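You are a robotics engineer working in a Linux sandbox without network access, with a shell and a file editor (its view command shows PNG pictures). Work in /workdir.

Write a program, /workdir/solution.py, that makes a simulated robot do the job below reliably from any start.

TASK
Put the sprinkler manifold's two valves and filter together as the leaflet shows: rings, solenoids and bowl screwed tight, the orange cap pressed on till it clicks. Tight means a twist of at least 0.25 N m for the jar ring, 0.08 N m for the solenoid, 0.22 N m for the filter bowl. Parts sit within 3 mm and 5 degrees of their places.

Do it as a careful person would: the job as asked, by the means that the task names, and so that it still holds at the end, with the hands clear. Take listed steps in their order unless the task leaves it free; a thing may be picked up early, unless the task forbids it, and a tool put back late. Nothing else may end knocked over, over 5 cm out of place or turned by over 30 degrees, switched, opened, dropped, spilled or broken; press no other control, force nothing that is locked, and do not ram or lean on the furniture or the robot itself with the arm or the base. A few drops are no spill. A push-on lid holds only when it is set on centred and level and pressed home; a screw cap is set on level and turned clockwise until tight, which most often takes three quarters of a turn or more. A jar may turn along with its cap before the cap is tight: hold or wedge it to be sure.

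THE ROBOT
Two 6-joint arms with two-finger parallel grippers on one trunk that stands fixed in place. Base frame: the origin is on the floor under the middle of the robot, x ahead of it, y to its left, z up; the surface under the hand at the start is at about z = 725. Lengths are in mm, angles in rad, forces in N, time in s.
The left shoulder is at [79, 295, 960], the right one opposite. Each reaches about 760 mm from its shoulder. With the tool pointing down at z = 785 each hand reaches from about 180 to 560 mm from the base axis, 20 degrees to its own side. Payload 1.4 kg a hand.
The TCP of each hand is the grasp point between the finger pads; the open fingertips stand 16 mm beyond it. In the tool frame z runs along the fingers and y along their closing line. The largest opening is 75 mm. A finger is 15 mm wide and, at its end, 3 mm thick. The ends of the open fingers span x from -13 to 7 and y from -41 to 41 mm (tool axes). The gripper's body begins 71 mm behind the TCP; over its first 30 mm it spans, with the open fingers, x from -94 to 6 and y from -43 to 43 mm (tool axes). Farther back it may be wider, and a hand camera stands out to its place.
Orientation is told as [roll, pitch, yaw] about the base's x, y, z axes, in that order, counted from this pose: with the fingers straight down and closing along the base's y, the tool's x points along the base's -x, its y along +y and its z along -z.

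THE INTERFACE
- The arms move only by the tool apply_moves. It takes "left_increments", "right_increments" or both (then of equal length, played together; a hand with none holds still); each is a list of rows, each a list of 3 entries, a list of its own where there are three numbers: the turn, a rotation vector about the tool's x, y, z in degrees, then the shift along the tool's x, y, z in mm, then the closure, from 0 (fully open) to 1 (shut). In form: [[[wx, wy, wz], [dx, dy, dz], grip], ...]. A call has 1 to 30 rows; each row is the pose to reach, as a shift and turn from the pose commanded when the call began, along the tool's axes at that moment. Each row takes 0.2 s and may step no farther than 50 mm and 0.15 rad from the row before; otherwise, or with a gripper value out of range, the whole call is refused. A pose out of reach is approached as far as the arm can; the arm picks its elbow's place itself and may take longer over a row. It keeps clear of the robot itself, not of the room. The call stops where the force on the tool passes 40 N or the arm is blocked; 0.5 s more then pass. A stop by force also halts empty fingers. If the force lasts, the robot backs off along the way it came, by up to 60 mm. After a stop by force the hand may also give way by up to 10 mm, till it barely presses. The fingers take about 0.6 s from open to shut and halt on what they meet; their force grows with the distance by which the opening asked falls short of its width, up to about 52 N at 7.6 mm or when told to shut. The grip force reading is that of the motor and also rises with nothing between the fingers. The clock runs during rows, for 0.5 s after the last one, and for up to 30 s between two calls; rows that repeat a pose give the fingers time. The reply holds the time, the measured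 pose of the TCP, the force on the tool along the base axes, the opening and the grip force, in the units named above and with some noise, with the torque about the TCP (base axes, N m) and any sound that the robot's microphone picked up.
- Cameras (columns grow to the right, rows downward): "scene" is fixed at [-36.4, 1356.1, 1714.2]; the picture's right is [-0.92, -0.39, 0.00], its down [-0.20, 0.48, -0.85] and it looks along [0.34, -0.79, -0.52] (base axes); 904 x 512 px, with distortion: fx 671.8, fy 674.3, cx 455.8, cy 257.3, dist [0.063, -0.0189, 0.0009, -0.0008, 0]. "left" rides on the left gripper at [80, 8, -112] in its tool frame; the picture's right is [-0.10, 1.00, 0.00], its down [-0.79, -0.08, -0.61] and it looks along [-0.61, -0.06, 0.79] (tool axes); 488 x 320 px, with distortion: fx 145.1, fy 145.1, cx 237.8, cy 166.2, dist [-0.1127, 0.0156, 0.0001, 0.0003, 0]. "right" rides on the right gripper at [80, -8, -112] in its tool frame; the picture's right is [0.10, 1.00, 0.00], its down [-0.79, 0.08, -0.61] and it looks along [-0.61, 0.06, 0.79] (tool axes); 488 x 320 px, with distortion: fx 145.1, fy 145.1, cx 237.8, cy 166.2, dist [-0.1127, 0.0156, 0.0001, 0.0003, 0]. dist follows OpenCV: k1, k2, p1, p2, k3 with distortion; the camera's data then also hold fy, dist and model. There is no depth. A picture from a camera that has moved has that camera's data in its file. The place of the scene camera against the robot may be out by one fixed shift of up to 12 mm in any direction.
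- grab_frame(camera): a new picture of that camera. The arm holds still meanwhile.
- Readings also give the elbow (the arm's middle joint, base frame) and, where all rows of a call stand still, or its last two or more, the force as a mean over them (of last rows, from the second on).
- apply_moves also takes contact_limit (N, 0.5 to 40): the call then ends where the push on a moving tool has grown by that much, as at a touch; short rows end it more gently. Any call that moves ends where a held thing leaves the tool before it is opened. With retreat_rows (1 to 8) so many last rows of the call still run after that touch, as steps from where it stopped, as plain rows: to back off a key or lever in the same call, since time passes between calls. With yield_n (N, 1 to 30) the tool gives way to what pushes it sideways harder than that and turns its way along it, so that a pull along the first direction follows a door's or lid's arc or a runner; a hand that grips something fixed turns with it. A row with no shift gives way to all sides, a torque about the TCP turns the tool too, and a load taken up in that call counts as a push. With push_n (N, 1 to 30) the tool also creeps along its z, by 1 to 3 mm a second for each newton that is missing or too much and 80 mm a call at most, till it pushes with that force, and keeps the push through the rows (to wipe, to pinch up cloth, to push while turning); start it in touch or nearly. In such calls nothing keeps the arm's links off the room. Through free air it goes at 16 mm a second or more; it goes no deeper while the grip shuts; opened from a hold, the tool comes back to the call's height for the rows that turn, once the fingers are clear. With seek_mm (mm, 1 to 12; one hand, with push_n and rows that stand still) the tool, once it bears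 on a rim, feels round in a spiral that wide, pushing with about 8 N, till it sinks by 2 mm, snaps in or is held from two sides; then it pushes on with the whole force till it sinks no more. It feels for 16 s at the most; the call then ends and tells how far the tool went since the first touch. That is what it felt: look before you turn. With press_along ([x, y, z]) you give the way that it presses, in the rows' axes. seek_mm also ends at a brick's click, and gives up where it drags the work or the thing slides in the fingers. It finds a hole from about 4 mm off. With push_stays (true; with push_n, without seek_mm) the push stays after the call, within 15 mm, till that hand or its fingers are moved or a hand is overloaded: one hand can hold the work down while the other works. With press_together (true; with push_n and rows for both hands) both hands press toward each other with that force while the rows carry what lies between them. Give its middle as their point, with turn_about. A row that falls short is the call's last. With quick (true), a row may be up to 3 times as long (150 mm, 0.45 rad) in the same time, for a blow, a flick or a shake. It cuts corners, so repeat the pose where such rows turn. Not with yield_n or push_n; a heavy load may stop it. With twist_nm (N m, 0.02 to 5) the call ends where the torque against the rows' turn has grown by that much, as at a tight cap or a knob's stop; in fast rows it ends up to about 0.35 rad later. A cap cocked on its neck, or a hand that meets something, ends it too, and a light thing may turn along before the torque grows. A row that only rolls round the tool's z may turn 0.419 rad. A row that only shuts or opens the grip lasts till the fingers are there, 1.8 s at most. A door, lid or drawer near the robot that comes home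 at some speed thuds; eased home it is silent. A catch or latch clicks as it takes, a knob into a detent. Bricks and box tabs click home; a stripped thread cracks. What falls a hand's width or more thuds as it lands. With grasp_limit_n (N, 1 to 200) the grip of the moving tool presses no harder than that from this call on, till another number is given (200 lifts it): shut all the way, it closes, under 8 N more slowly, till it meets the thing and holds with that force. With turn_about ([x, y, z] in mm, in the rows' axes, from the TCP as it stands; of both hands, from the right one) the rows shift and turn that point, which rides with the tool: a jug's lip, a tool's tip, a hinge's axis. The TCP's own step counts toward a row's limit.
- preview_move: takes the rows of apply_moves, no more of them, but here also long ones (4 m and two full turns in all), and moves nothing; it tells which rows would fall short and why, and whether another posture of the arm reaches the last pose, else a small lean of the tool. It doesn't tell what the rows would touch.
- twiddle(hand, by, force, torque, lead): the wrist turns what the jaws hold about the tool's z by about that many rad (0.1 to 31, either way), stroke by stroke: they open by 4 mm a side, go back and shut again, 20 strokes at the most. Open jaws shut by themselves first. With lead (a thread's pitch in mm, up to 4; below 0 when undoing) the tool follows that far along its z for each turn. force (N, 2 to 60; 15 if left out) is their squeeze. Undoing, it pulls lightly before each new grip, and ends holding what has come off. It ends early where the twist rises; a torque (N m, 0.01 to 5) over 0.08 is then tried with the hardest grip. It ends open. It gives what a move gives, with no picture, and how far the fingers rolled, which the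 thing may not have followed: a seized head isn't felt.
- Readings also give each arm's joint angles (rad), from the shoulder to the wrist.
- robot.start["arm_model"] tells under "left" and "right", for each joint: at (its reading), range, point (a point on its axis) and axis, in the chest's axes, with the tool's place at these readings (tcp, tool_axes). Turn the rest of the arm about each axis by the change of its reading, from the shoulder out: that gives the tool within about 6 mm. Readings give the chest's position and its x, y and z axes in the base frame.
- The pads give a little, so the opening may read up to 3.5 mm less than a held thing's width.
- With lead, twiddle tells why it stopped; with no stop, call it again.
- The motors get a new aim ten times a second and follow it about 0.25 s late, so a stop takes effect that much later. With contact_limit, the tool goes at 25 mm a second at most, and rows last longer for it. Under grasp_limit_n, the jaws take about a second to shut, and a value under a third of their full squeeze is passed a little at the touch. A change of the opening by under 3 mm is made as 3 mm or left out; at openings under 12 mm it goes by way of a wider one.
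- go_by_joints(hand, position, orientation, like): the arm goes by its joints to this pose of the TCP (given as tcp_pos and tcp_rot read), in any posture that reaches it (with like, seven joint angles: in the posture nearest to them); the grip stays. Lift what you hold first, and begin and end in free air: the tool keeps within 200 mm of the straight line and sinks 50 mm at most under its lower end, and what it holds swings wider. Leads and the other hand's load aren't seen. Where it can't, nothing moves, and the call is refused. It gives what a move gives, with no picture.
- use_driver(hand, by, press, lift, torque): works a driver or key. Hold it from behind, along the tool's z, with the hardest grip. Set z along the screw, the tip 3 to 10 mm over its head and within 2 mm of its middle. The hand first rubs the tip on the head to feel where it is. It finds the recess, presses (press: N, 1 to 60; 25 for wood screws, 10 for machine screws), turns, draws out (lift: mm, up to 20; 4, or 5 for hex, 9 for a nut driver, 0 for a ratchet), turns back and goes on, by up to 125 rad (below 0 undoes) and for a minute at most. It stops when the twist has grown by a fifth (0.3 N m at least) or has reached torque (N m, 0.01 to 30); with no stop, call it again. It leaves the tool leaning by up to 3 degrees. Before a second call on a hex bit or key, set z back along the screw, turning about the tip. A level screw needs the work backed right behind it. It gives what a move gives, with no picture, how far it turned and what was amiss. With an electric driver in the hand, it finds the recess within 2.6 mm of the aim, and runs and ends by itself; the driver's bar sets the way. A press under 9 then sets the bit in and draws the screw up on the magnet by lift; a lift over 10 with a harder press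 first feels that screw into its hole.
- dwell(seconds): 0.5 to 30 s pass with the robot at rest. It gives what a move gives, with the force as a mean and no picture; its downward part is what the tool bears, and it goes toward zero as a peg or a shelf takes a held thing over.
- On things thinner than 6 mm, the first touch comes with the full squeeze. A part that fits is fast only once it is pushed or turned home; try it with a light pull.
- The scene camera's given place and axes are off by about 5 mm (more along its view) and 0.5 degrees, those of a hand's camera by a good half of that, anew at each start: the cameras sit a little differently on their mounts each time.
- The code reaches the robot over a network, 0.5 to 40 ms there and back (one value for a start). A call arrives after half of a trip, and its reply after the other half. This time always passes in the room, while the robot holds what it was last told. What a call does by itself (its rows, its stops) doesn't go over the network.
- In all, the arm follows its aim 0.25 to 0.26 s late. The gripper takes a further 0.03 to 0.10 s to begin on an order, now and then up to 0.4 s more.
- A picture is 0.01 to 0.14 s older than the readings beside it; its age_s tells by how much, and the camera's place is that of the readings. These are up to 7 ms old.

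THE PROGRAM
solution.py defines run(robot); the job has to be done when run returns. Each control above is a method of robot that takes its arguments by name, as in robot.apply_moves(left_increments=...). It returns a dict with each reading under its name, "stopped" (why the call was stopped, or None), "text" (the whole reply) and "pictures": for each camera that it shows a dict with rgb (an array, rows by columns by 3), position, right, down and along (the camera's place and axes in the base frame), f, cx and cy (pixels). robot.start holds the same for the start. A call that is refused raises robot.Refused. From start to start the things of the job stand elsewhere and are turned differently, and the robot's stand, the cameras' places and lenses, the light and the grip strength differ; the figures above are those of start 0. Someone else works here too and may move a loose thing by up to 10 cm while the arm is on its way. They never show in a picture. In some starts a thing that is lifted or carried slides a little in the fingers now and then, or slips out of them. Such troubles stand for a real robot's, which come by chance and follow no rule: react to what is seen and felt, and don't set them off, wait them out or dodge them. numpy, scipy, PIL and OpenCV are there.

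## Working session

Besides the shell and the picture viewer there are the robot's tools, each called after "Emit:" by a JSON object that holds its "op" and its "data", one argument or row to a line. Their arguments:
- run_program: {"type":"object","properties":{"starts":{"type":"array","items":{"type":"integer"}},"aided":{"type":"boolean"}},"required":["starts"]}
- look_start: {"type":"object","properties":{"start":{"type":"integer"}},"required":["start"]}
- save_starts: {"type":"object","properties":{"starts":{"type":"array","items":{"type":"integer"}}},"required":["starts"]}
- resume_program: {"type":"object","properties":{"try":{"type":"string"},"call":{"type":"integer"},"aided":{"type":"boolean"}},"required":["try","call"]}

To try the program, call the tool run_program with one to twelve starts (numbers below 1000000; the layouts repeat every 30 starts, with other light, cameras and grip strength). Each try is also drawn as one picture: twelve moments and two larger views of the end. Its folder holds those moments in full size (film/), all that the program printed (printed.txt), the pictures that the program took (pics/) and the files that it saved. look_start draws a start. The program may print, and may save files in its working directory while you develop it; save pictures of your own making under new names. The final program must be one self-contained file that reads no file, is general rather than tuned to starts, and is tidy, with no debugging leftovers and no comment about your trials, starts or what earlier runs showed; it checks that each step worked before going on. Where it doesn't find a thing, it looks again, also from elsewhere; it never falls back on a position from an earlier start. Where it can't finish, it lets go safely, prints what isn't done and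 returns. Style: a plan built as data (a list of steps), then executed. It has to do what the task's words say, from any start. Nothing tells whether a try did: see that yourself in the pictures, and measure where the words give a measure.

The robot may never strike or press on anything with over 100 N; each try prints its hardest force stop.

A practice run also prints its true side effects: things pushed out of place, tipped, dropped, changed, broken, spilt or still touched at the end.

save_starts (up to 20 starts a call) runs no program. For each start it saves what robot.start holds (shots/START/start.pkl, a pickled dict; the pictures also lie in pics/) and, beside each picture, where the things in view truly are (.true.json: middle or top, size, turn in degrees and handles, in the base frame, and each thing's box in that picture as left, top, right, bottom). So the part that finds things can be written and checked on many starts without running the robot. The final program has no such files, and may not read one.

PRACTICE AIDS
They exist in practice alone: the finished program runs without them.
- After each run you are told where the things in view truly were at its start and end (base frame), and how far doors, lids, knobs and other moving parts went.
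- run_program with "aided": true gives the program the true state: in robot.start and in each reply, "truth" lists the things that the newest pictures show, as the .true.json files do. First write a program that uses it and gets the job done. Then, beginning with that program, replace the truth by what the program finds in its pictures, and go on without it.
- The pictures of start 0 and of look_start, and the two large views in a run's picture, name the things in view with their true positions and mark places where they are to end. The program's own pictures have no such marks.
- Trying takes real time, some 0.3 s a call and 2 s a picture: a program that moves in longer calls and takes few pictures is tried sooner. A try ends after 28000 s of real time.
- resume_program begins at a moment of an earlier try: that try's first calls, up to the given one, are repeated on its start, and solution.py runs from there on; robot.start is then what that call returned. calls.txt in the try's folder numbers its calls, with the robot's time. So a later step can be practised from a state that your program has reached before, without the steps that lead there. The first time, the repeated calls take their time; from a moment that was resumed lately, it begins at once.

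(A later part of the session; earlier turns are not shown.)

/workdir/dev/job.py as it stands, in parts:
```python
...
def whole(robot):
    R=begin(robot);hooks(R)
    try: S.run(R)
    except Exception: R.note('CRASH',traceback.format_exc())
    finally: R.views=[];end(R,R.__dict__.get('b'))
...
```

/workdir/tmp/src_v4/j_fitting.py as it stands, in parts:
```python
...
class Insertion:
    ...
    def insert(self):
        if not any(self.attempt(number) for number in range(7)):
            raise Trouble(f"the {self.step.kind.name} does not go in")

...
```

```bash
cd /workdir; cat src/b_shapes.py; cat dev/job.py dev/harness.py 2>/dev/null | head -220; ls dev | head -100; ls runs | tail -20
```

```text
# ---------------------------------------------------------------- shapes

class Lathe:
    """A body of revolution about z. Its profile runs anticlockwise through (r, z) or
    (r, z, colour); a colour holds from that corner on."""

    def __init__(self, profile, around=40, lengthwise=5):
        self.corners = np.array([p[:2] for p in profile], float)
        colours = []
        for corner in profile[:-1]:
            colours.append(corner[2] if len(corner) > 2 else colours[-1])
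        self.colours = np.array(colours, float)
        self.around, self.lengthwise = around, lengthwise
        self.sides = np.diff(self.corners, axis=0)
        self.normals = unit(self.sides[:, ::-1] * [1, -1])
        r, z = self.corners.T
        self.middle = Z * (z.min() + z.max()) / 2
        self.radius = np.hypot(r, z - self.middle[2]).max()
        self.drums, levels = [], np.unique(z)
        walls = np.maximum(r[:-1], r[1:])
        for low, high in zip(levels, levels[1:]):
            rising, falling = (z[:-1] <= low) & (z[1:] >= high), (z[:-1] >= high) & (z[1:] <= low)
            drum = [walls[rising].max(), walls[falling].max(initial=-99), low, high]
            if self.drums and self.drums[-1][:2] == drum[:2]:
                drum[2] = self.drums.pop()[2]
            self.drums.append(drum)

    def distance(self, points, wider_than=0):
        """How far points are from the body, taken as a stack of drums; negative inside."""
        r, z = np.hypot(points[..., 0], points[..., 1]), points[..., 2]
        least = np.full(r.shape, np.inf)
        for outer, inner, low, high in self.drums:
            if outer > wider_than:
                a, b = np.maximum(r - outer, inner - r), np.maximum(low - z, z - high)
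                outside = np.hypot(np.maximum(a, 0), np.maximum(b, 0))
                least = np.minimum(least, outside + np.minimum(np.maximum(a, b), 0))
        return least

    def cast(self, eye, rays):
        """Distance, colour and normal where rays meet the surface."""
        nr, nz = self.normals.T
        r0, z0 = self.corners[:-1].T
        k = nr * r0 + nz * (z0 - eye[2])
        a = np.outer(rays[:, 0] ** 2 + rays[:, 1] ** 2, nr ** 2) - np.outer(rays[:, 2] ** 2, nz ** 2)
        b = np.outer(rays[:, :2] @ eye[:2], nr ** 2) + np.outer(rays[:, 2], nz * k)
        root = np.sqrt(np.maximum(b * b - a * (nr ** 2 * (eye[:2] @ eye[:2]) - k * k), 0))
        t = np.stack([-b - root, -b + root], 1) / np.where(abs(a) < 1e-12, 1e-12, a)[:, None]
        x, y, z = (eye[i] + t * rays[:, i, None, None] for i in range(3))
        dr, dz = np.sqrt(x * x + y * y) - r0, z - z0
        share = (dr * self.sides[:, 0] + dz * self.sides[:, 1]) / norm(self.sides) ** 2
        on_side = (t > 0) & (share >= 0) & (share <= 1) & (abs(dr * nr + dz * nz) < .01)
        t = np.where(on_side, t, np.inf).reshape(len(rays), -1)
        side, t = t.argmin(1) % len(nr), t.min(1)
        outward = unit(eye[:2] + rays[:, :2] * np.minimum(t, 1e4)[:, None])
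        return t, self.colours[side], np.c_[outward * nr[side, None], nz[side]]

    def outline(self, eye):
        """Points, directions and lengths of the rims and of the flanks as seen from the eye."""
        rims = self.corners[self.corners[:, 0] > 0]
        r, z = np.repeat(rims, self.around, 0).T
        a = np.tile(np.arange(self.around) * 2 * np.pi / self.around, len(rims))
        pieces = [(np.c_[r * np.cos(a), r * np.sin(a), z], np.c_[-np.sin(a), np.cos(a), 0 * a],
                   r * 2 * np.pi / self.around)]
        n = self.lengthwise
        for corner, side, normal in zip(self.corners, self.sides, self.normals):
            if normal[0] > .05:
                reach = corner[0] + normal[1] / normal[0] * (corner[1] - eye[2])
                half = np.arccos(np.clip(reach / (norm(eye[:2]) + 1e-9), -1, 1))
                for a in np.arctan2(eye[1], eye[0]) + np.array([half, -half]):
                    plane = np.array([[np.cos(a), np.sin(a), 0], Z])
                    pieces.append(((corner + (np.arange(n)[:, None] + .5) / n * side) @ plane,
                                   np.tile(unit(side) @ plane, (n, 1)), np.full(n, norm(side) / n)))
        return [np.concatenate(p) for p in zip(*pieces)]


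class Box:
    """A block between two values of x, y and z; a slope (normal, offset) may cut a piece off."""

    def __init__(self, x, y, z, colour=(np.nan,) * 3, counts=(8, 8, 1), slopes=()):
        low, high = np.sort([x, y, z]).T.astype(float)
        self.middle, self.half, self.radius = (low + high) / 2, (high - low) / 2, norm(high - low) / 2
        self.colour, self.counts = np.array(colour, float), counts
        self.normals = np.vstack([EYE, -EYE] + [s[0] for s in slopes])
        self.offsets = np.r_[high, -low, [s[1] for s in slopes]]

    def distance(self, points):
        beyond = abs(points - self.middle) - self.half
        return norm(np.maximum(beyond, 0)) + np.minimum(beyond.max(-1), 0)

    def cast(self, eye, rays):
        rate = rays @ self.normals.T
        t = (self.offsets - self.normals @ eye) / np.where(abs(rate) < 1e-12, 1e-12, rate)
        entries = np.where(rate < 0, t, -np.inf)
        enter, leave = entries.max(1), np.where(rate >= 0, t, np.inf).min(1)
        return (np.where((enter < leave) & (enter > 0), enter, np.inf),
                np.broadcast_to(self.colour, rays.shape), self.normals[entries.argmax(1)])

    def outline(self, eye):
        pieces = []
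        for i, n in enumerate(self.counts):
            spans = [(-1, 1)] * 3
            spans[i] = (2 * np.arange(n) + 1) / n - 1
            pieces.append((self.middle + np.stack(grid(*spans), 1) * self.half,
                           np.tile(EYE[i], (4 * n, 1)), np.full(4 * n, 2 * self.half[i] / n)))
        return [np.concatenate(p) for p in zip(*pieces)]


def placed(pose, bodies):
    """A body is a pair of shape and pose."""
    return [(shape, pose @ own) for shape, own in bodies]


def cast(bodies, eye, rays):
    """Distance, shaded colour and number of the first body that each ray meets."""
    depth, colour = np.full(len(rays), np.inf), np.full(rays.shape, np.nan)
    owner = np.full(len(rays), -1)
    for i, (shape, pose) in enumerate(bodies):
        middle = carry(pose, shape.middle) - eye
        ahead = rays @ middle
        near = np.flatnonzero((middle @ middle - ahead ** 2 < shape.radius ** 2)
                              & (ahead - shape.radius < depth) & (ahead + shape.radius > 0))
        if len(near):
            t, paint, normal = shape.cast((eye - pose[:3, 3]) @ pose[:3, :3], rays[near] @ pose[:3, :3])
            hit = t < depth[near]
            near = near[hit]
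            depth[near], owner[near] = t[hit], i
            colour[near] = paint[hit] * (.78 + .22 * normal[hit] @ pose[2, :3])[:, None]
    return depth, colour, owner


def gaps(bodies, points, radii, far=30):
    """The room between each ball and the bodies, told up to far."""
    flat = points.reshape(-1, 3)
    radii = np.broadcast_to(radii, points.shape[:-1]).ravel()
    room = np.full(len(flat), float(far))
    low, high = flat.min(0) - radii.max() - far, flat.max(0) + radii.max() + far
    squares = (flat * flat).sum(1)
    for shape, pose in bodies:
        middle = carry(pose, shape.middle)
        if norm(middle - np.clip(middle, low, high)) < shape.radius:
            near = np.flatnonzero(squares - 2 * flat @ middle + middle @ middle
                                  < (shape.radius + radii + far) ** 2)
            local = (flat[near] - pose[:3, 3]) @ pose[:3, :3]
            room[near] = np.minimum(room[near], shape.distance(local) - radii[near])
    return room.reshape(points.shape[:-1])
from harness import *
import re
def sounds(arm): return [l for l in arm.reply['text'].splitlines() if not l.startswith(('left','right','chest','time_s','taken'))]
def hooks(R):
    R.step=0;R.g=R.__dict__.get('g');os.makedirs('cases',exist_ok=True)
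    def truth(b,part):
        if R.g is None:
            for l in R.log:
                for t in l.get('truth') or []:
                    if t['name']=='gasket' and 'centre' in t and R.g is None: R.g=t['centre']
        if R.g is None or not R.truth: return None
        W=b.board@S.inverse(S.shift(R.g[0]+8,R.g[1]+212,737))
        T=[dict(t,at=S.carry(W,t['centre']),W=W) for t in R.truth if KIND.get(t['name']) is part.kind and 'centre' in t]
        return min(T,key=lambda t:S.norm(t['at']-part.middle)) if T else None
    def found(b,part,find,views,what,others=(),step=None):
        p=S.Part(part.kind,find.pose) if find else part;t=truth(b,p);m=S.carry(S.inverse(b.board),p.middle)
        s=f"{what} {p.kind.name} ({m[0]:.0f},{m[1]:.0f},{m[2]:.1f}) t{np.degrees(S.angle_between(p.axis,S.Z)):.0f}"
        if find: s+=f" q{find.quality:.2f} sh{find.share:.2f} e{find.ease}"
        if what=='reach': s+=f" rival{max([o.worth for o in others if o.likely],default=0)/max(find.worth,1e-3):.1f} d{S.norm(p.middle-part.middle):.1f}"
        if t: e=p.middle-t['at'];s+=f" TRUE t{t['tilt']} err({e[0]:.1f},{e[1]:.1f},{e[2]:.1f})"
        R.note(s)
        if what in('examine','reach','screw'): dump(dict(b=b,part=part,views=views,truth=t,step=R.step,n=R.n,g=R.g,best=p.pose),f'cases/{R.n:04d}_{what}.pkl')
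    def state(b,arm,step,what):
        M=S.inverse(step.pose(b,0))@arm.pose@arm.hold
        R.note(what,np.r_[M[:3,3],np.degrees(M[:2,2])],'lag',arm.aim[:3,3]-arm.pose[:3,3],*sounds(arm))
    def mark(b,part,views):
        t=truth(b,part)
        if t: R.note('held err',part.middle-t['at'],'tilt',round(np.degrees(S.angle_between(part.axis,S.Z))),t['tilt'])
        dump(dict(b=b,part=part,views=views,truth=t,step=R.step,n=R.n,g=R.g,best=part.pose),f'cases/{R.n:04d}_hold.pkl')
    def troubled(b,step,e):
        R.note('TROUBLE',step.kind.name,repr(e),'<'.join(f.name for f in traceback.extract_tb(e.__traceback__)[:0:-1]))
    S.found,S.state,S.mark,S.sounds,S.troubled=found,state,mark,sounds,troubled
    inner=getattr(S,'inner',S.carry_out);S.inner=inner
    def carry_out(b,step):
        R.b=b;R.step=S.PLAN.index(step);R.note('BEGIN',R.step,step.kind.name,step.port,'t',round(R.log[-1].get('time_s',0)) if R.log else 0);dump(dict(b=b,step=R.step,n=R.n,g=R.g),f'cases/{R.n:04d}_begin.pkl');inner(b,step)
    S.carry_out=carry_out
def whole(robot):
    R=begin(robot);hooks(R)
    try: S.run(R)
    except Exception: R.note('CRASH',traceback.format_exc())
    finally: R.views=[];end(R,R.__dict__.get('b'))
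def resume(robot,f,last=16,plan=None):
    R=begin(robot);c=undump(f,R);R.n=c['n'];R.g=c['g'];hooks(R);b=c['b']
    try:
        for step in plan or S.PLAN[c['step']:last]: S.carry_out(b,step)
    except Exception: R.note('CRASH',traceback.format_exc())
    finally: R.views=[];end(R,b)
import sys,os,time,pickle,traceback,io,json
os.environ.setdefault('OMP_NUM_THREADS','1')
import numpy as np,cv2
import build
np.set_printoptions(precision=2,suppress=True,linewidth=220)
S=build.load()
class Logged:
    """wraps the robot: counts calls, keeps readings and truth"""
    def __init__(s,robot,n=0):
        s.r=robot;s.start=robot.start;s.Refused=robot.Refused;s.n=n;s.log=[];s.truth=robot.start.get('truth');s.wall=0
    def __getattr__(s,name):
        if name.startswith('__'): raise AttributeError(name)
        f=getattr(s.r,name)
        def call(**k):
            s.n+=1;t=time.time();r=f(**k);s.wall+=time.time()-t
            if r.get('truth'): s.truth=r['truth']
            s.log.append(dict({a:b for a,b in r.items() if a!='pictures'},n=s.n,call=name,args=k));s.lastpic=r.get('pictures') or getattr(s,'lastpic',None)
            return r
        return call
class P(pickle.Pickler):
    def persistent_id(s,o):
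        if isinstance(o,Logged): return 'robot'
        if isinstance(o,S.Kind): return 'k:'+o.name
        if isinstance(o,(S.Lathe,S.Box)) and id(o) in SHAPES: return 's:'+SHAPES[id(o)]
    def reducer_override(s,o):
        if isinstance(o,S.View):
            d=dict(o.__dict__,colours=None);d['image']=cv2.imencode('.png',np.clip(o.image*.8+.5,0,255).astype(np.uint8))[1]
            return mkview,(d,)
        return NotImplemented
def mkview(d):
    v=S.View.__new__(S.View);v.__dict__.update(d);v.image=cv2.imdecode(d['image'],-1).astype(np.float32)/.8;return v
def named():
    d={'k'+k.name:k.shape for k in S.KINDS};d['link']=S.LINK
    d.update({f'f{i}':x for i,x in enumerate(S.FINGER_SHAPES)});d.update({f'p{i}':x[0] for i,x in enumerate(S.PALM)});return d
NAMED=named();SHAPES={id(v):k for k,v in NAMED.items()}
def dump(o,f): P(open(f,'wb')).dump(o)
def undump(f,robot=None):
    class U(pickle.Unpickler):
        def persistent_load(s,i): return robot if i=='robot' else NAMED[i[2:]] if i[0]=='s' else [k for k in S.KINDS if k.name==i[2:]][0]
    return U(open(f,'rb')).load()
def gam(im,g=.7): return (255*(np.clip(im,0,255)/255.)**g).astype(np.uint8)
def closeup(v,c,half,px=300,bodies=(),others=None):
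    o=v.eye;z=S.unit(np.array(c)-o);x=S.unit(np.cross(z,S.Z+1e-3));y=np.cross(z,x);d=S.norm(c-o)
    g=(np.arange(px)-px/2+.5)*half*2/px;Xs=c+g[None,:,None]*x+g[:,None,None]*y
    im=gam(cv2.remap(v.image,v.project(Xs).astype(np.float32),None,cv2.INTER_CUBIC))
    for k,(sh,M) in enumerate(bodies):
        Pn=S.carry(M,sh.outline(S.carry(S.inverse(M),o))[0]);vis=S.cast(list(bodies),o,S.unit(Pn-o))[0]>S.norm(Pn-o)-1
        q=Pn[vis]-o;u=np.c_[q@x,q@y]/(q@z)[:,None]*d*px/2/half+px/2-.5
        for a in u[(abs(u)<2000).all(1)]: cv2.circle(im,tuple(np.round(a*16).astype(int)),10,[(0,255,0),(255,0,255),(0,255,255)][min(k,2)],-1,cv2.LINE_AA,4)
    return im
def overlay(v,bodies,s=2):
    im=cv2.resize(gam(v.image),None,fx=s,fy=s,interpolation=cv2.INTER_CUBIC)
    for sh,M in bodies:
        Pn=S.carry(M,sh.outline(S.carry(S.inverse(M),v.eye))[0]);vis=S.cast(list(bodies),v.eye,S.unit(Pn-v.eye))[0]>S.norm(Pn-v.eye)-1
        u=v.project(Pn[vis])
        for a in u[v.shows(u)]: cv2.circle(im,tuple(np.round(((a+.5)*s-.5)*16).astype(int)),9,(0,255,0),-1,cv2.LINE_AA,4)
    return np.ascontiguousarray(im[::-1,::-1])
def sheet(ims,cols,name,labels=None):
    ims=[np.ascontiguousarray(i).copy() for i in ims]
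    if labels is not None:
        for i,l in zip(ims,labels): cv2.putText(i,str(l),(3,14),0,.45,(255,255,255),3);cv2.putText(i,str(l),(3,14),0,.45,(200,0,0),1)
    while len(ims)%cols: ims.append(ims[0]*0)
    cv2.imwrite(name if '/' in name or name.endswith('g') else f'/workdir/tmp/{name}.png',np.vstack([np.hstack(ims[k:k+cols]) for k in range(0,len(ims),cols)])[...,::-1])
TW=np.array([57.3]*3+[1]*3)
def begin(robot,n=0):
    R=Logged(robot,n);out=open('trace.txt','w');t0=time.time();R.views=[]
    def note(*a): print(R.n,*[np.round(x,2) if isinstance(x,(float,np.ndarray,np.floating)) else x for x in a],file=out,flush=True)
    def seen_by(b,arm,v,L):
        v.n=R.n;v.hand=arm.hand;R.views.append(dict(n=R.n,hand=arm.hand,angles=arm.readings,pose=v.pose,hands=list(v.hands),gain=v.image[::40,::40].mean((0,1)),trusted=v.trusted,manifold=b.manifold))
        note('look',arm.hand,'share',L['share'],'fits',len(L['fits']),'step',S.untwist(v.pose@S.inverse(L['expected']),L['arm'].pose[:3,3])*TW,'man',S.untwist(b.manifold@S.inverse(b.board),b.board[:3,3])[2:5]*TW[2:5])
    S.note=note;S.seen_by=seen_by;R.note=note;R.t0=t0
    return R
def end(R,b=None):
    R.note('wall',round(time.time()-R.t0),'robot',round(R.wall),'cpu',round(time.process_time()))
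    dump(dict(bench=b,views=R.views,log=R.log),'end.pkl')
def truth_of(i):
    T={}
    for c in ['scene','left','right']:
        for t in json.load(open(f'/workdir/shots/{i%30}/pics/000_{c}.true.json'))['things']:
            if 'size' in t: T[(t['name'],tuple(t['centre']))]=t
    return list(T.values())
KIND={k.name:k for k in S.KINDS};KIND['flush cap']=S.CAP
def true_pose(t):
    """truth gives no heading for the axis of a lying part: yaw is that of its x or y axis"""
    k=KIND[t['name']];c=np.array(t['centre'],float);h=np.radians(t['yaw']);tl=np.radians(t['tilt'])
    L=54 if k is S.SOLENOID else k.length
    return [S.frame(S.turn(S.Z,h+d)@S.turn(S.Y,tl),c)@S.shift(z=-L/2) for d in (np.arange(24)*np.pi/12 if 3<t['tilt']<177 else [0])]
def seed_parts(b,views,truth):
    T={(t['name'],tuple(t['centre'])):t for t in truth if 'size' in t and t['name'] in KIND}
    g=[t for t in T.values() if t['name']=='gasket'][0]['centre'];b.W=b.board@S.inverse(S.shift(g[0]+8,g[1]+212,737))
    for t in T.values():
        k=KIND[t['name']];c=S.carry(b.W,t['centre']);V=sorted([v for v in views if v.shows(v.project(c),8)],key=lambda v:S.norm(v.eye-c))[:5];best=[]
        for M in true_pose(t):
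            M=b.W@M
            if views:
                m,_,sh=S.fit_bodies(V,[(k.shape,M)],b.all_but(),c,S.spread(.03 if t['tilt']%180 else 1e-4,(.7,.7,.3)),(3,));best.append((sh,m@M))
            else: best.append((np.random.rand(),M))
        b.parts.append(S.Part(k,max(best,key=lambda a:a[0])[1],views=V))
    b.surveyed=True
__pycache__
ba.py
build.py
dry.py
e1.py
e2.py
ed.py
exp.py
gs.sh
gx.py
harness.py
job.py
kin.py
leaf.py
mock.py
model.py
rig.py
sv.py
t1.py
t10.py
t11.py
t12.py
t13.py
t14.py
t15.py
t16.py
t17.py
t18.py
t19.py
t2.py
t20.py
t21.py
t22.py
t23.py
t24.py
t25.py
t26.py
t3.py
t30.py
t31.py
t32.py
t33.py
t34.py
t35.py
t4.py
t40.py
t41.py
t42.py
t43.py
t44.py
t45.py
t46.py
t47.py
t5.py
t6.py
t7.py
t8.py
t9.py
tr.py
tt.py
util.py
vis.py
018_start9
019_start0
019_start10
019_start15
019_start2
019_start24
019_start29
019_start3
019_start4
019_start7
019_start9
021_start0
021_start11
021_start2
021_start20
021_start3
021_start4
021_start7
021_start8
022_start0
```

```bash
cd /workdir; cat > solution.py <<'E'
import sys; sys.path.insert(0,'/workdir/dev')
import job
def run(robot): job.whole(robot)
E
cat dev/build.py dev/ed.py dev/t43.py dev/t47.py dev/tr.py dev/t41.py; ls runs/021_start7; ls runs/021_start7/cases | tail -40
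```

```text
"""python build.py  -> writes solution.py (final, debug lines stripped) ; load() -> module with debug lines"""
import glob,sys,types,re
def source(debug):
    parts=[open(f).read() for f in sorted(glob.glob('/workdir/src/[a-z]_*.py'))]
    s='\n\n'.join(parts)
    return s if debug else ''.join(l for l in s.splitlines(True) if not l.rstrip().endswith('#dbg'))
def load():
    m=types.ModuleType('sol');sys.modules['sol']=m
    m.note=lambda *a:None;m.seen_by=lambda *a:None;m.mark=lambda *a:None;m.state=lambda *a:None;m.sounds=lambda *a:None;m.found=lambda *a:None;m.troubled=lambda *a:None
    for f in sorted(glob.glob('/workdir/src/[a-z]_*.py')): exec(compile(open(f).read(),f,'exec'),m.__dict__)
    return m
if __name__=='__main__': open('/workdir/solution.py','w').write(source(False))
def sub(f,a,b,n=1):
    f='/workdir/'+f if not f.startswith('/') else f
    s=open(f).read();assert s.count(a)>=1,(f,a);open(f,'w').write(s.replace(a,b) if n==0 else s.replace(a,b,n))
def cut(f,a,b,new=''):
    p=f'/workdir/src/{f}.py';s=open(p).read();i=s.index(a);j=s.index(b,i) if b else len(s);open(p,'w').write(s[:i]+new+s[j:])
from harness import *
import glob
ims=[];L=[]
for a in sys.argv[1:]:
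    r,n,*k=a.split(':');f=glob.glob(f'../runs/{r.split("_")[0].zfill(3)}_start{r.split("_")[1]}/cases/{int(n):04d}_*.pkl');f=[x for x in f if 'begin' not in x][0];c=undump(f);b=c['b']
    for v in (c['views'] if not k else [c['views'][int(k[0])]]):
        ims.append(overlay(v,b.fixture(c['part'])+[c['part'].body],1.3));L.append(f'{a} {v.trusted}')
sheet(ims,2,'/workdir/tmp/a.jpg',L)
from harness import *
import glob
ims=[];L=[];half=float(sys.argv[1])
for a in sys.argv[2:]:
    r,n=a.split(':');fs=sorted(glob.glob(f'../runs/{r.split("_")[0].zfill(3)}_start{r.split("_")[1]}/cases/*.pkl'));f=[x for x in fs if 'begin' not in x and int(x.split('/')[-1][:4])<=int(n)][-1];c=undump(f);p=c['part']
    for v in c['views'][:2]:
        ims+=[closeup(v,p.middle,half,190),closeup(v,p.middle,half,190,[p.body])];L+=[f"{r}:{c['n']} t{c['truth']['tilt'] if c['truth'] else ''}",f'{np.degrees(S.angle_between(p.axis,S.Z)):.0f}']
sheet(ims,8,'/workdir/tmp/a.jpg',L)
import re,sys
f=sys.argv[1];lo,hi=int(sys.argv[2]),int(sys.argv[3]);skip=sys.argv[4] if len(sys.argv)>4 else 'look|miss|fingers|refit'
import glob
f=glob.glob(f'/workdir/runs/{f.split("_")[0].zfill(3)}_start{f.split("_")[1]}/trace.txt')[0];n=0
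for l in open(f).read().splitlines():
    if l.split() and l.split()[0].isdigit(): n=int(l.split()[0])
    if re.search(skip,l) or not lo<=n<=hi: continue
    l=re.sub(r' +',' ',l).replace('[ ','[').replace(' ]',']').replace(' None []','').replace(' []','').replace("'foot_top_z': ",'').replace('.0,',',').replace('.0]',']')
    l=re.sub(r'(-?\d+\.\d)\d(?=[ \]])',lambda m:m.group(1) if 'M [' not in l[:m.start()] and 'refit' not in l and 'look' not in l else m.group(0),l)
    print(l[:200])
from harness import *
run,lo,hi=sys.argv[1],int(sys.argv[2]),int(sys.argv[3]);d=f'../runs/{run.split("_")[0].zfill(3)}_start{run.split("_")[1]}/'
E=undump(d+'end.pkl')
for l in E['log']:
    if lo<=l['n']<=hi:
        h=l['args'].get('hand') or l['args'].get('camera') or [k for k in l['args'] if 'incre' in k][0].split('_')[0]
        if l['call']=='grab_frame': print(l['n'],'pic',h);continue
        print(l['n'],l['call'][:5],h,len(l['args'].get(h+'_increments',[])),l[h+'_tcp_pos'],np.round(l[h+'_tcp_rot'],2),np.round(l[h+'_joint angles'],2),'F',np.round(l[h+'_wrist_force']),l[h+'_opening'],[x for x in l['text'].splitlines() if not x.startswith(('left','right','chest','time_s','taken'))])
calls.txt
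cases
end.pkl
film
film.png
pics
printed.txt
solution.py
trace.txt
0780_screw.pkl
0785_screw.pkl
0790_screw.pkl
0795_screw.pkl
0800_begin.pkl
0800_examine.pkl
0804_examine.pkl
0807_reach.pkl
0823_examine.pkl
0826_reach.pkl
0833_hold.pkl
0837_hold.pkl
0844_hold.pkl
0847_hold.pkl
0853_examine.pkl
0859_examine.pkl
0862_reach.pkl
0871_hold.pkl
0876_hold.pkl
0883_hold.pkl
0889_examine.pkl
0920_begin.pkl
0920_examine.pkl
0925_examine.pkl
0929_reach.pkl
0938_hold.pkl
0942_hold.pkl
0949_hold.pkl
0954_begin.pkl
0954_examine.pkl
0959_examine.pkl
0962_reach.pkl
0967_hold.pkl
0976_examine.pkl
0979_reach.pkl
0988_hold.pkl
0992_hold.pkl
1002_hold.pkl
1012_hold.pkl
1022_hold.pkl
```

View /workdir/start0/pics/000_scene.png

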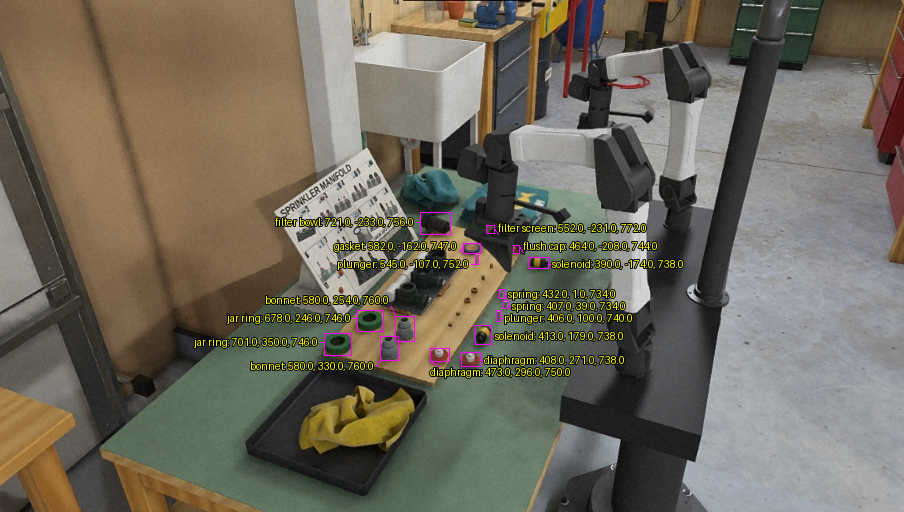

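```bash
cd /workdir/dev; python tr.py 21_7 0 330 'look|miss|fingers|refit|guide|stock' | cut -c1-150 | head -190
```

```text
32 BEGIN 0 diaphragm middle valve t 0
37 examine diaphragm (-168,159,1.6) t0 q0.7 sh0.4 e1 TRUE t0 err(-0.3,0.4,0.6)
37 STEP diaphragm middle valve [262.2 0. -11.4] 0
37 plan diaphragm [('left', 30, 15.6, [-0, 0, 1, 560, 48.2, 772.3])]
40 reach diaphragm (-168,159,1.6) t0 q0.6 sh0.4 e1 rival1.0 d0.6 TRUE t0 err(-0.2,-0.1,0.6)
43 shut 16.0 19.2 9.6
48 hold [0.2 0.2 0.2 0.2] False
48 held err [0.5 1.6 -0.8] tilt 1 0
52 hold [0.2 0.2 0.2 0.2] False
52 held err [0.3 2.0 -0.2] tilt 4 4
56 entry [-2.3 0.1 49.4 3.2 -1.8] lag [0.8 1.6 -1.9]
57 enter [0.0 0.6 36.0 0.2 -0.7] lag [1.0 -0.1 0.3]
58 sink [0.5 1.4 34.9 -0.0 -0.5] lag [1.0 -1.0 -2.5]
60 hold [0.3 0.3 0.2 0.3] False
60 held err [-0.5 1.1 -0.6] tilt 1 0
60 seated [-0.6 -0.6 35.3 -0.3 -0.4] lag [1.0 -1.0 -2.5]
65 examine diaphragm (40,-1,48.3) t1 q0.4 sh0.5 e1.1 TRUE t0 err(-0.3,0.2,-0.7)
65 STEP diaphragm middle valve [0.9 0.5 35.2] 0
65 BEGIN 1 diaphragm right valve t 0
70 examine diaphragm (-198,234,2.4) t0 q0.7 sh0.5 e1 TRUE t0 err(-1.1,0.1,1.4)
70 STEP diaphragm right valve [399.1 0. -10.6] 0
70 plan diaphragm [('right', 50, 17.2, [-0, 0, 1, 560.1, -38.2, 772.3])]
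74 reach diaphragm (-200,234,2.8) t2 q0.5 sh0.4 e0.5 rival1.6 d1.7 TRUE t0 err(-2.7,0.5,1.8)
76 shut 16.0 19.2 11.1
81 hold [0.2 0.2 0.2 0.2] False
81 held err [-0.4 1.3 -1.6] tilt 0 0
85 hold [0.2 0.2 0.2 0.2] False
85 held err [0.7 -0.2 -0.6] tilt 4 4
86 entry [-2.9 -2.0 48.1 3.4 2.0] lag [-0.2 0.2 -1.5]
87 enter [0.1 0.2 35.8 -0.0 0.2] lag [-0.7 -0.4 0.1]
88 sink [0.6 -0.3 35.2 -0.1 0.1] lag [-0.7 0.2 -3.2]
90 hold [0.2 0.3 0.2 0.3] True
90 held err [0.8 -0.1 -1.3] tilt 10 1
90 seated [-1.8 -1.5 35.8 8.8 5.4] lag [-0.7 0.2 -3.2]
95 examine diaphragm (40,-86,48.4) t1 q0.2 sh0.5 e1.1 TRUE t0 err(0.3,0.2,-0.6)
95 STEP diaphragm right valve [0.4 0.5 35.3] 0
95 BEGIN 2 spring middle valve t 0
100 examine spring (-187,60,-3.0) t1 q0.5 sh0.6 e1 TRUE t0 err(0.7,0,0.0)
100 STEP spring middle valve [235.5 1.4 -11.9] 0
100 plan spring [('left', 35, 8.1, [-0, 0, 1, 560.3, 47.7, 792])]
103 reach spring (-187,58,-2.9) t1 q0.4 sh0.6 e1 rival1.0 d2.1 TRUE t0 err(1.3,-1.9,0.1)
105 shut 13.1 13.6 14.7
110 hold [0.5 0.5 0.4 0.6] False
110 held err [0.1 0.5 -1.1] tilt 11 10
114 hold [0.5 0.6 0.4 0.6] False
114 held err [-0.1 -0.1 -1.0] tilt 10 9
118 entry [-1.1 0.8 65.8 -8.2 4.7] lag [0.2 -0.3 -0.9]
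119 enter [1.4 -1. 59.6 -0.4 0.7] lag [-0.8 1.4 -3.4]
120 circled [0.6 -0.8 57.5 -0. 0.3] lag [-0.2 0.3 -1.6]
121 sink [0.2 -0.0 53.8 0.2 0.2] lag [0.0 -0.4 -1.8]
123 hold [0.3 0.3 0.2 0.4] False
123 held err [-0.1 0.6 -3.1] tilt 0 2
123 seated [0.5 -0.1 52.8 0.1 0.2] lag [0.0 -0.4 -1.8]
128 examine spring (41,0,63.6) t1 q-0.0 sh0.4 e1.1 TRUE t0 err(-0.3,1.4,-0.4)
128 STEP spring middle valve [0.6 0.6 54.6] 0
128 BEGIN 3 spring right valve t 0
133 examine spring (-40,-83,8.7) t0 q0.6 sh0.5 e1 TRUE t0 err(-1,-0.2,-0.3)
133 STEP spring right valve [80.6 0. -0.2] 0
133 plan spring [('right', 30, 8.1, [-0, 0, 1, 560.6, -38.3, 792])]
136 reach spring (-38,-84,8.8) t0 q0.0 sh0.3 e1 rival1.1 d2.4 TRUE t0 err(1.2,-1,-0.2)
140 shut 13.1 13.6 15.3
145 hold [0.3 0.4 0.3 0.4] True
145 held err [-2.8 -2.5 0.7] tilt 5 10
151 hold [0.6 0.7 0.6 0.6] False
151 held err [-3.0 -2.2 -0.6] tilt 10 24
153 entry [-1.0 -0.5 66.9 -8.6 -4.9] lag [0.3 1.0 -0.9]
154 enter [3.3 4.2 60.9 -1.0 -1.0] lag [-2.4 -2.4 -4.0]
155 circled [2.9 3.0 59.7 -1.2 -0.9] lag [-2.2 -1.5 -3.2]
159 hold [0.6 0.6 0.6 0.6] False
159 held err [-2.3 -3.3 0.2] tilt 10 20
163 entry [-1.4 -0.5 66.5 -8.7 -4.9] lag [0.0 0.5 -0.8]
164 enter [3.3 2.5 61.6 -1.2 -0.7] lag [-2.8 -2.1 -4.7]
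165 circled [3.1 1.4 61.1 -1.2 -0.2] lag [-3.1 -0.7 -4.9]
169 hold [0.5 0.5 0.4 0.5] False
169 held err [-1.9 -1.3 0.2] tilt 0 0
173 entry [-0.9 0.0 66.7 0.1 0.0] lag [1.3 0.6 -1.2]
174 enter [0.6 0.3 59.7 -0.1 -0.1] lag [0.1 0.6 -3.3]
175 circled [1.8 1. 58.4 -0.4 -0.1] lag [-0.9 -0.0 -2.1]
176 sink [2.6 0.6 56.8 -0.5 -0.2] lag [-1.8 0.2 -4.3]
177 rocked [4.3 1.0 53.9 -1. -0.0] lag [-3.3 -0.0 -2.3]
179 hold [0.5 0.5 0.5 0.6] True
179 held err [0.4 -1.0 -3.9] tilt 13 23
179 seated [2.8 -0.2 53.2 10.9 7.0] lag [-3.3 -0.0 -2.3]
184 examine spring (41,-85,64.0) t0 q-0.0 sh0.4 e1.1 TRUE t0 err(-0.1,1,0.0)
184 STEP spring right valve [0.9 0.4 55.0] 0
184 BEGIN 4 bonnet middle valve t 0
189 examine bonnet (-9,204,22.6) t0 q0.7 sh0.4 e1 TRUE t0 err(0.5,0.2,-0.4)
189 STEP bonnet middle valve [211.0 0. -0.3] 0
189 plan bonnet [('left', 55, 15.8, [-0, 0, 1, 560.5, 47.2, 783.3])]
192 reach bonnet (-9,204,22.9) t0 q0.7 sh0.5 e1 rival1.0 d0.3 TRUE t0 err(0.6,0.4,-0.1)
194 shut 32.0 32.6 26.2
199 hold [0.5 0.5 0.4 0.5] False
199 held err [0.1 -0.5 0.2] tilt 1 1
204 hold [0.3 0.3 0.3 0.3] False
204 held err [0.7 -0.5 -0.7] tilt 3 3
207 entry [-2.8 1.2 54.4 3.9 -2.1] lag [1.2 -0.3 0.7]
208 enter [1.0 -0.3 47.8 0.1 -0.3] lag [-0.1 -0.3 -2.1]
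209 circled [0.2 0.3 46.2 0.2 -0.1] lag [0.8 -0.9 -0.4]
210 sink [0.1 -0.1 45.6 0.2 -0.1] lag [1.0 -0.4 -1.0]
212 hold [0.4 0.4 0.4 0.4] False
212 held err [0.2 -0.0 -1.1] tilt 1 0
212 seated [0.8 -0.7 45.8 0.4 -0.2] lag [1.0 -0.4 -1.0]
217 examine bonnet (40,-1,69.6) t0 q0.2 sh0.4 e1.1 TRUE t0 err(-1,-0.6,-0.4)
217 STEP bonnet middle valve [0.6 0.3 46.5] 0
217 BEGIN 5 bonnet right valve t 0
222 examine bonnet (-10,280,22.9) t0 q-0.9 sh0.0 e1 TRUE t0 err(83.1,-6.9,-0.1)
256 examine bonnet (-92,287,22.6) t1 q0.7 sh0.4 e1 TRUE t0 err(0.6,0.2,-0.4)
256 STEP bonnet right valve [396.1 0.7 -0.4] 0
256 plan bonnet [('left', 55, 15.8, [-0, 0, 1, 560.1, -38.1, 783.3])]
259 reach bonnet (-91,287,23.1) t1 q0.8 sh0.5 e1 rival1.0 d2.0 TRUE t0 err(2.5,0.1,0.1)
261 shut 32.3 32.6 25.4
266 hold [0.4 0.4 0.4 0.4] False
266 held err [-0.4 0.2 0.0] tilt 1 1
272 hold [0.4 0.3 0.3 0.3] False
272 held err [-1.1 0.3 -0.6] tilt 3 3
276 entry [-2.7 1.3 55.4 3.7 -2.0] lag [1.4 0.0 -0.4]
277 enter [-0.6 -1.1 45.0 0.2 -0.0] lag [1.7 1.0 -0.0]
278 sink [-0.7 -1.2 44.7 0.2 -0.0] lag [2.1 1.1 -0.8]
280 hold [0.4 0.4 0.3 0.4] False
280 held err [-1.2 1.1 -2.0] tilt 0 0
280 seated [0.0 0.3 43.9 0.3 -0.0] lag [2.1 1.1 -0.8]
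285 examine bonnet (41,-87,69.2) t1 q0.1 sh0.5 e1.1 TRUE t0 err(-0.7,0.4,-0.8)
285 STEP bonnet right valve [0.5 0.6 46.1] 0
285 BEGIN 6 jar ring middle valve t 0
290 examine jar ring (89,196,8.3) t0 q0.7 sh0.4 e1 TRUE t0 err(1.2,0.4,-0.7)
290 STEP jar ring middle valve [203.0 0. -0.4] 0
290 plan jar ring [('left', 45, 8.4, [-0, 0, 1, 560.6, 47.3, 785])]
293 reach jar ring (89,196,8.3) t0 q0.8 sh0.4 e1 rival1.0 d0.5 TRUE t0 err(1.4,-0.1,-0.7)
295 shut 57.9 58.8 26.6
300 hold [0.3 0.3 0.3 0.3] False
300 held err [-0.1 0.4 -0.3] tilt 4 4
305 hold [0.2 0.3 0.3 0.3] True
305 held err [-0.2 -0.7 -5.5] tilt 6 5
309 entry [-1.4 1.2 64.5 -5.0 0.6] lag [1.0 -0.5 1.4]
310 enter [1.4 0.2 57.3 -0.7 -0.3] lag [0.0 0.0 -0.9]
311 sink [2.5 -0.8 51.4 -1.2 0.0] lag [-0.6 1.1 -4.1]
312 rocked [2.1 -2.2 48.1 -0.6 0.5] lag [-0.5 2.3 -1.9]
314 hold [0.3 0.4 0.3 0.3] False
314 held err [0.9 -0.4 -3.8] tilt 1 4
314 seated [2.5 -1.2 49.3 -0.2 0.6] lag [-0.5 2.3 -1.9]
320 examine jar ring (40,-1,57.3) t0 q0.5 sh0.4 e1.1 TRUE t0 err(-1,-0.8,-0.7)
320 STEP jar ring middle valve [0.5 0.4 48.5] 0
320 stroke left 110.0 60.0
326 turn 110.3 58.2 25.9
```

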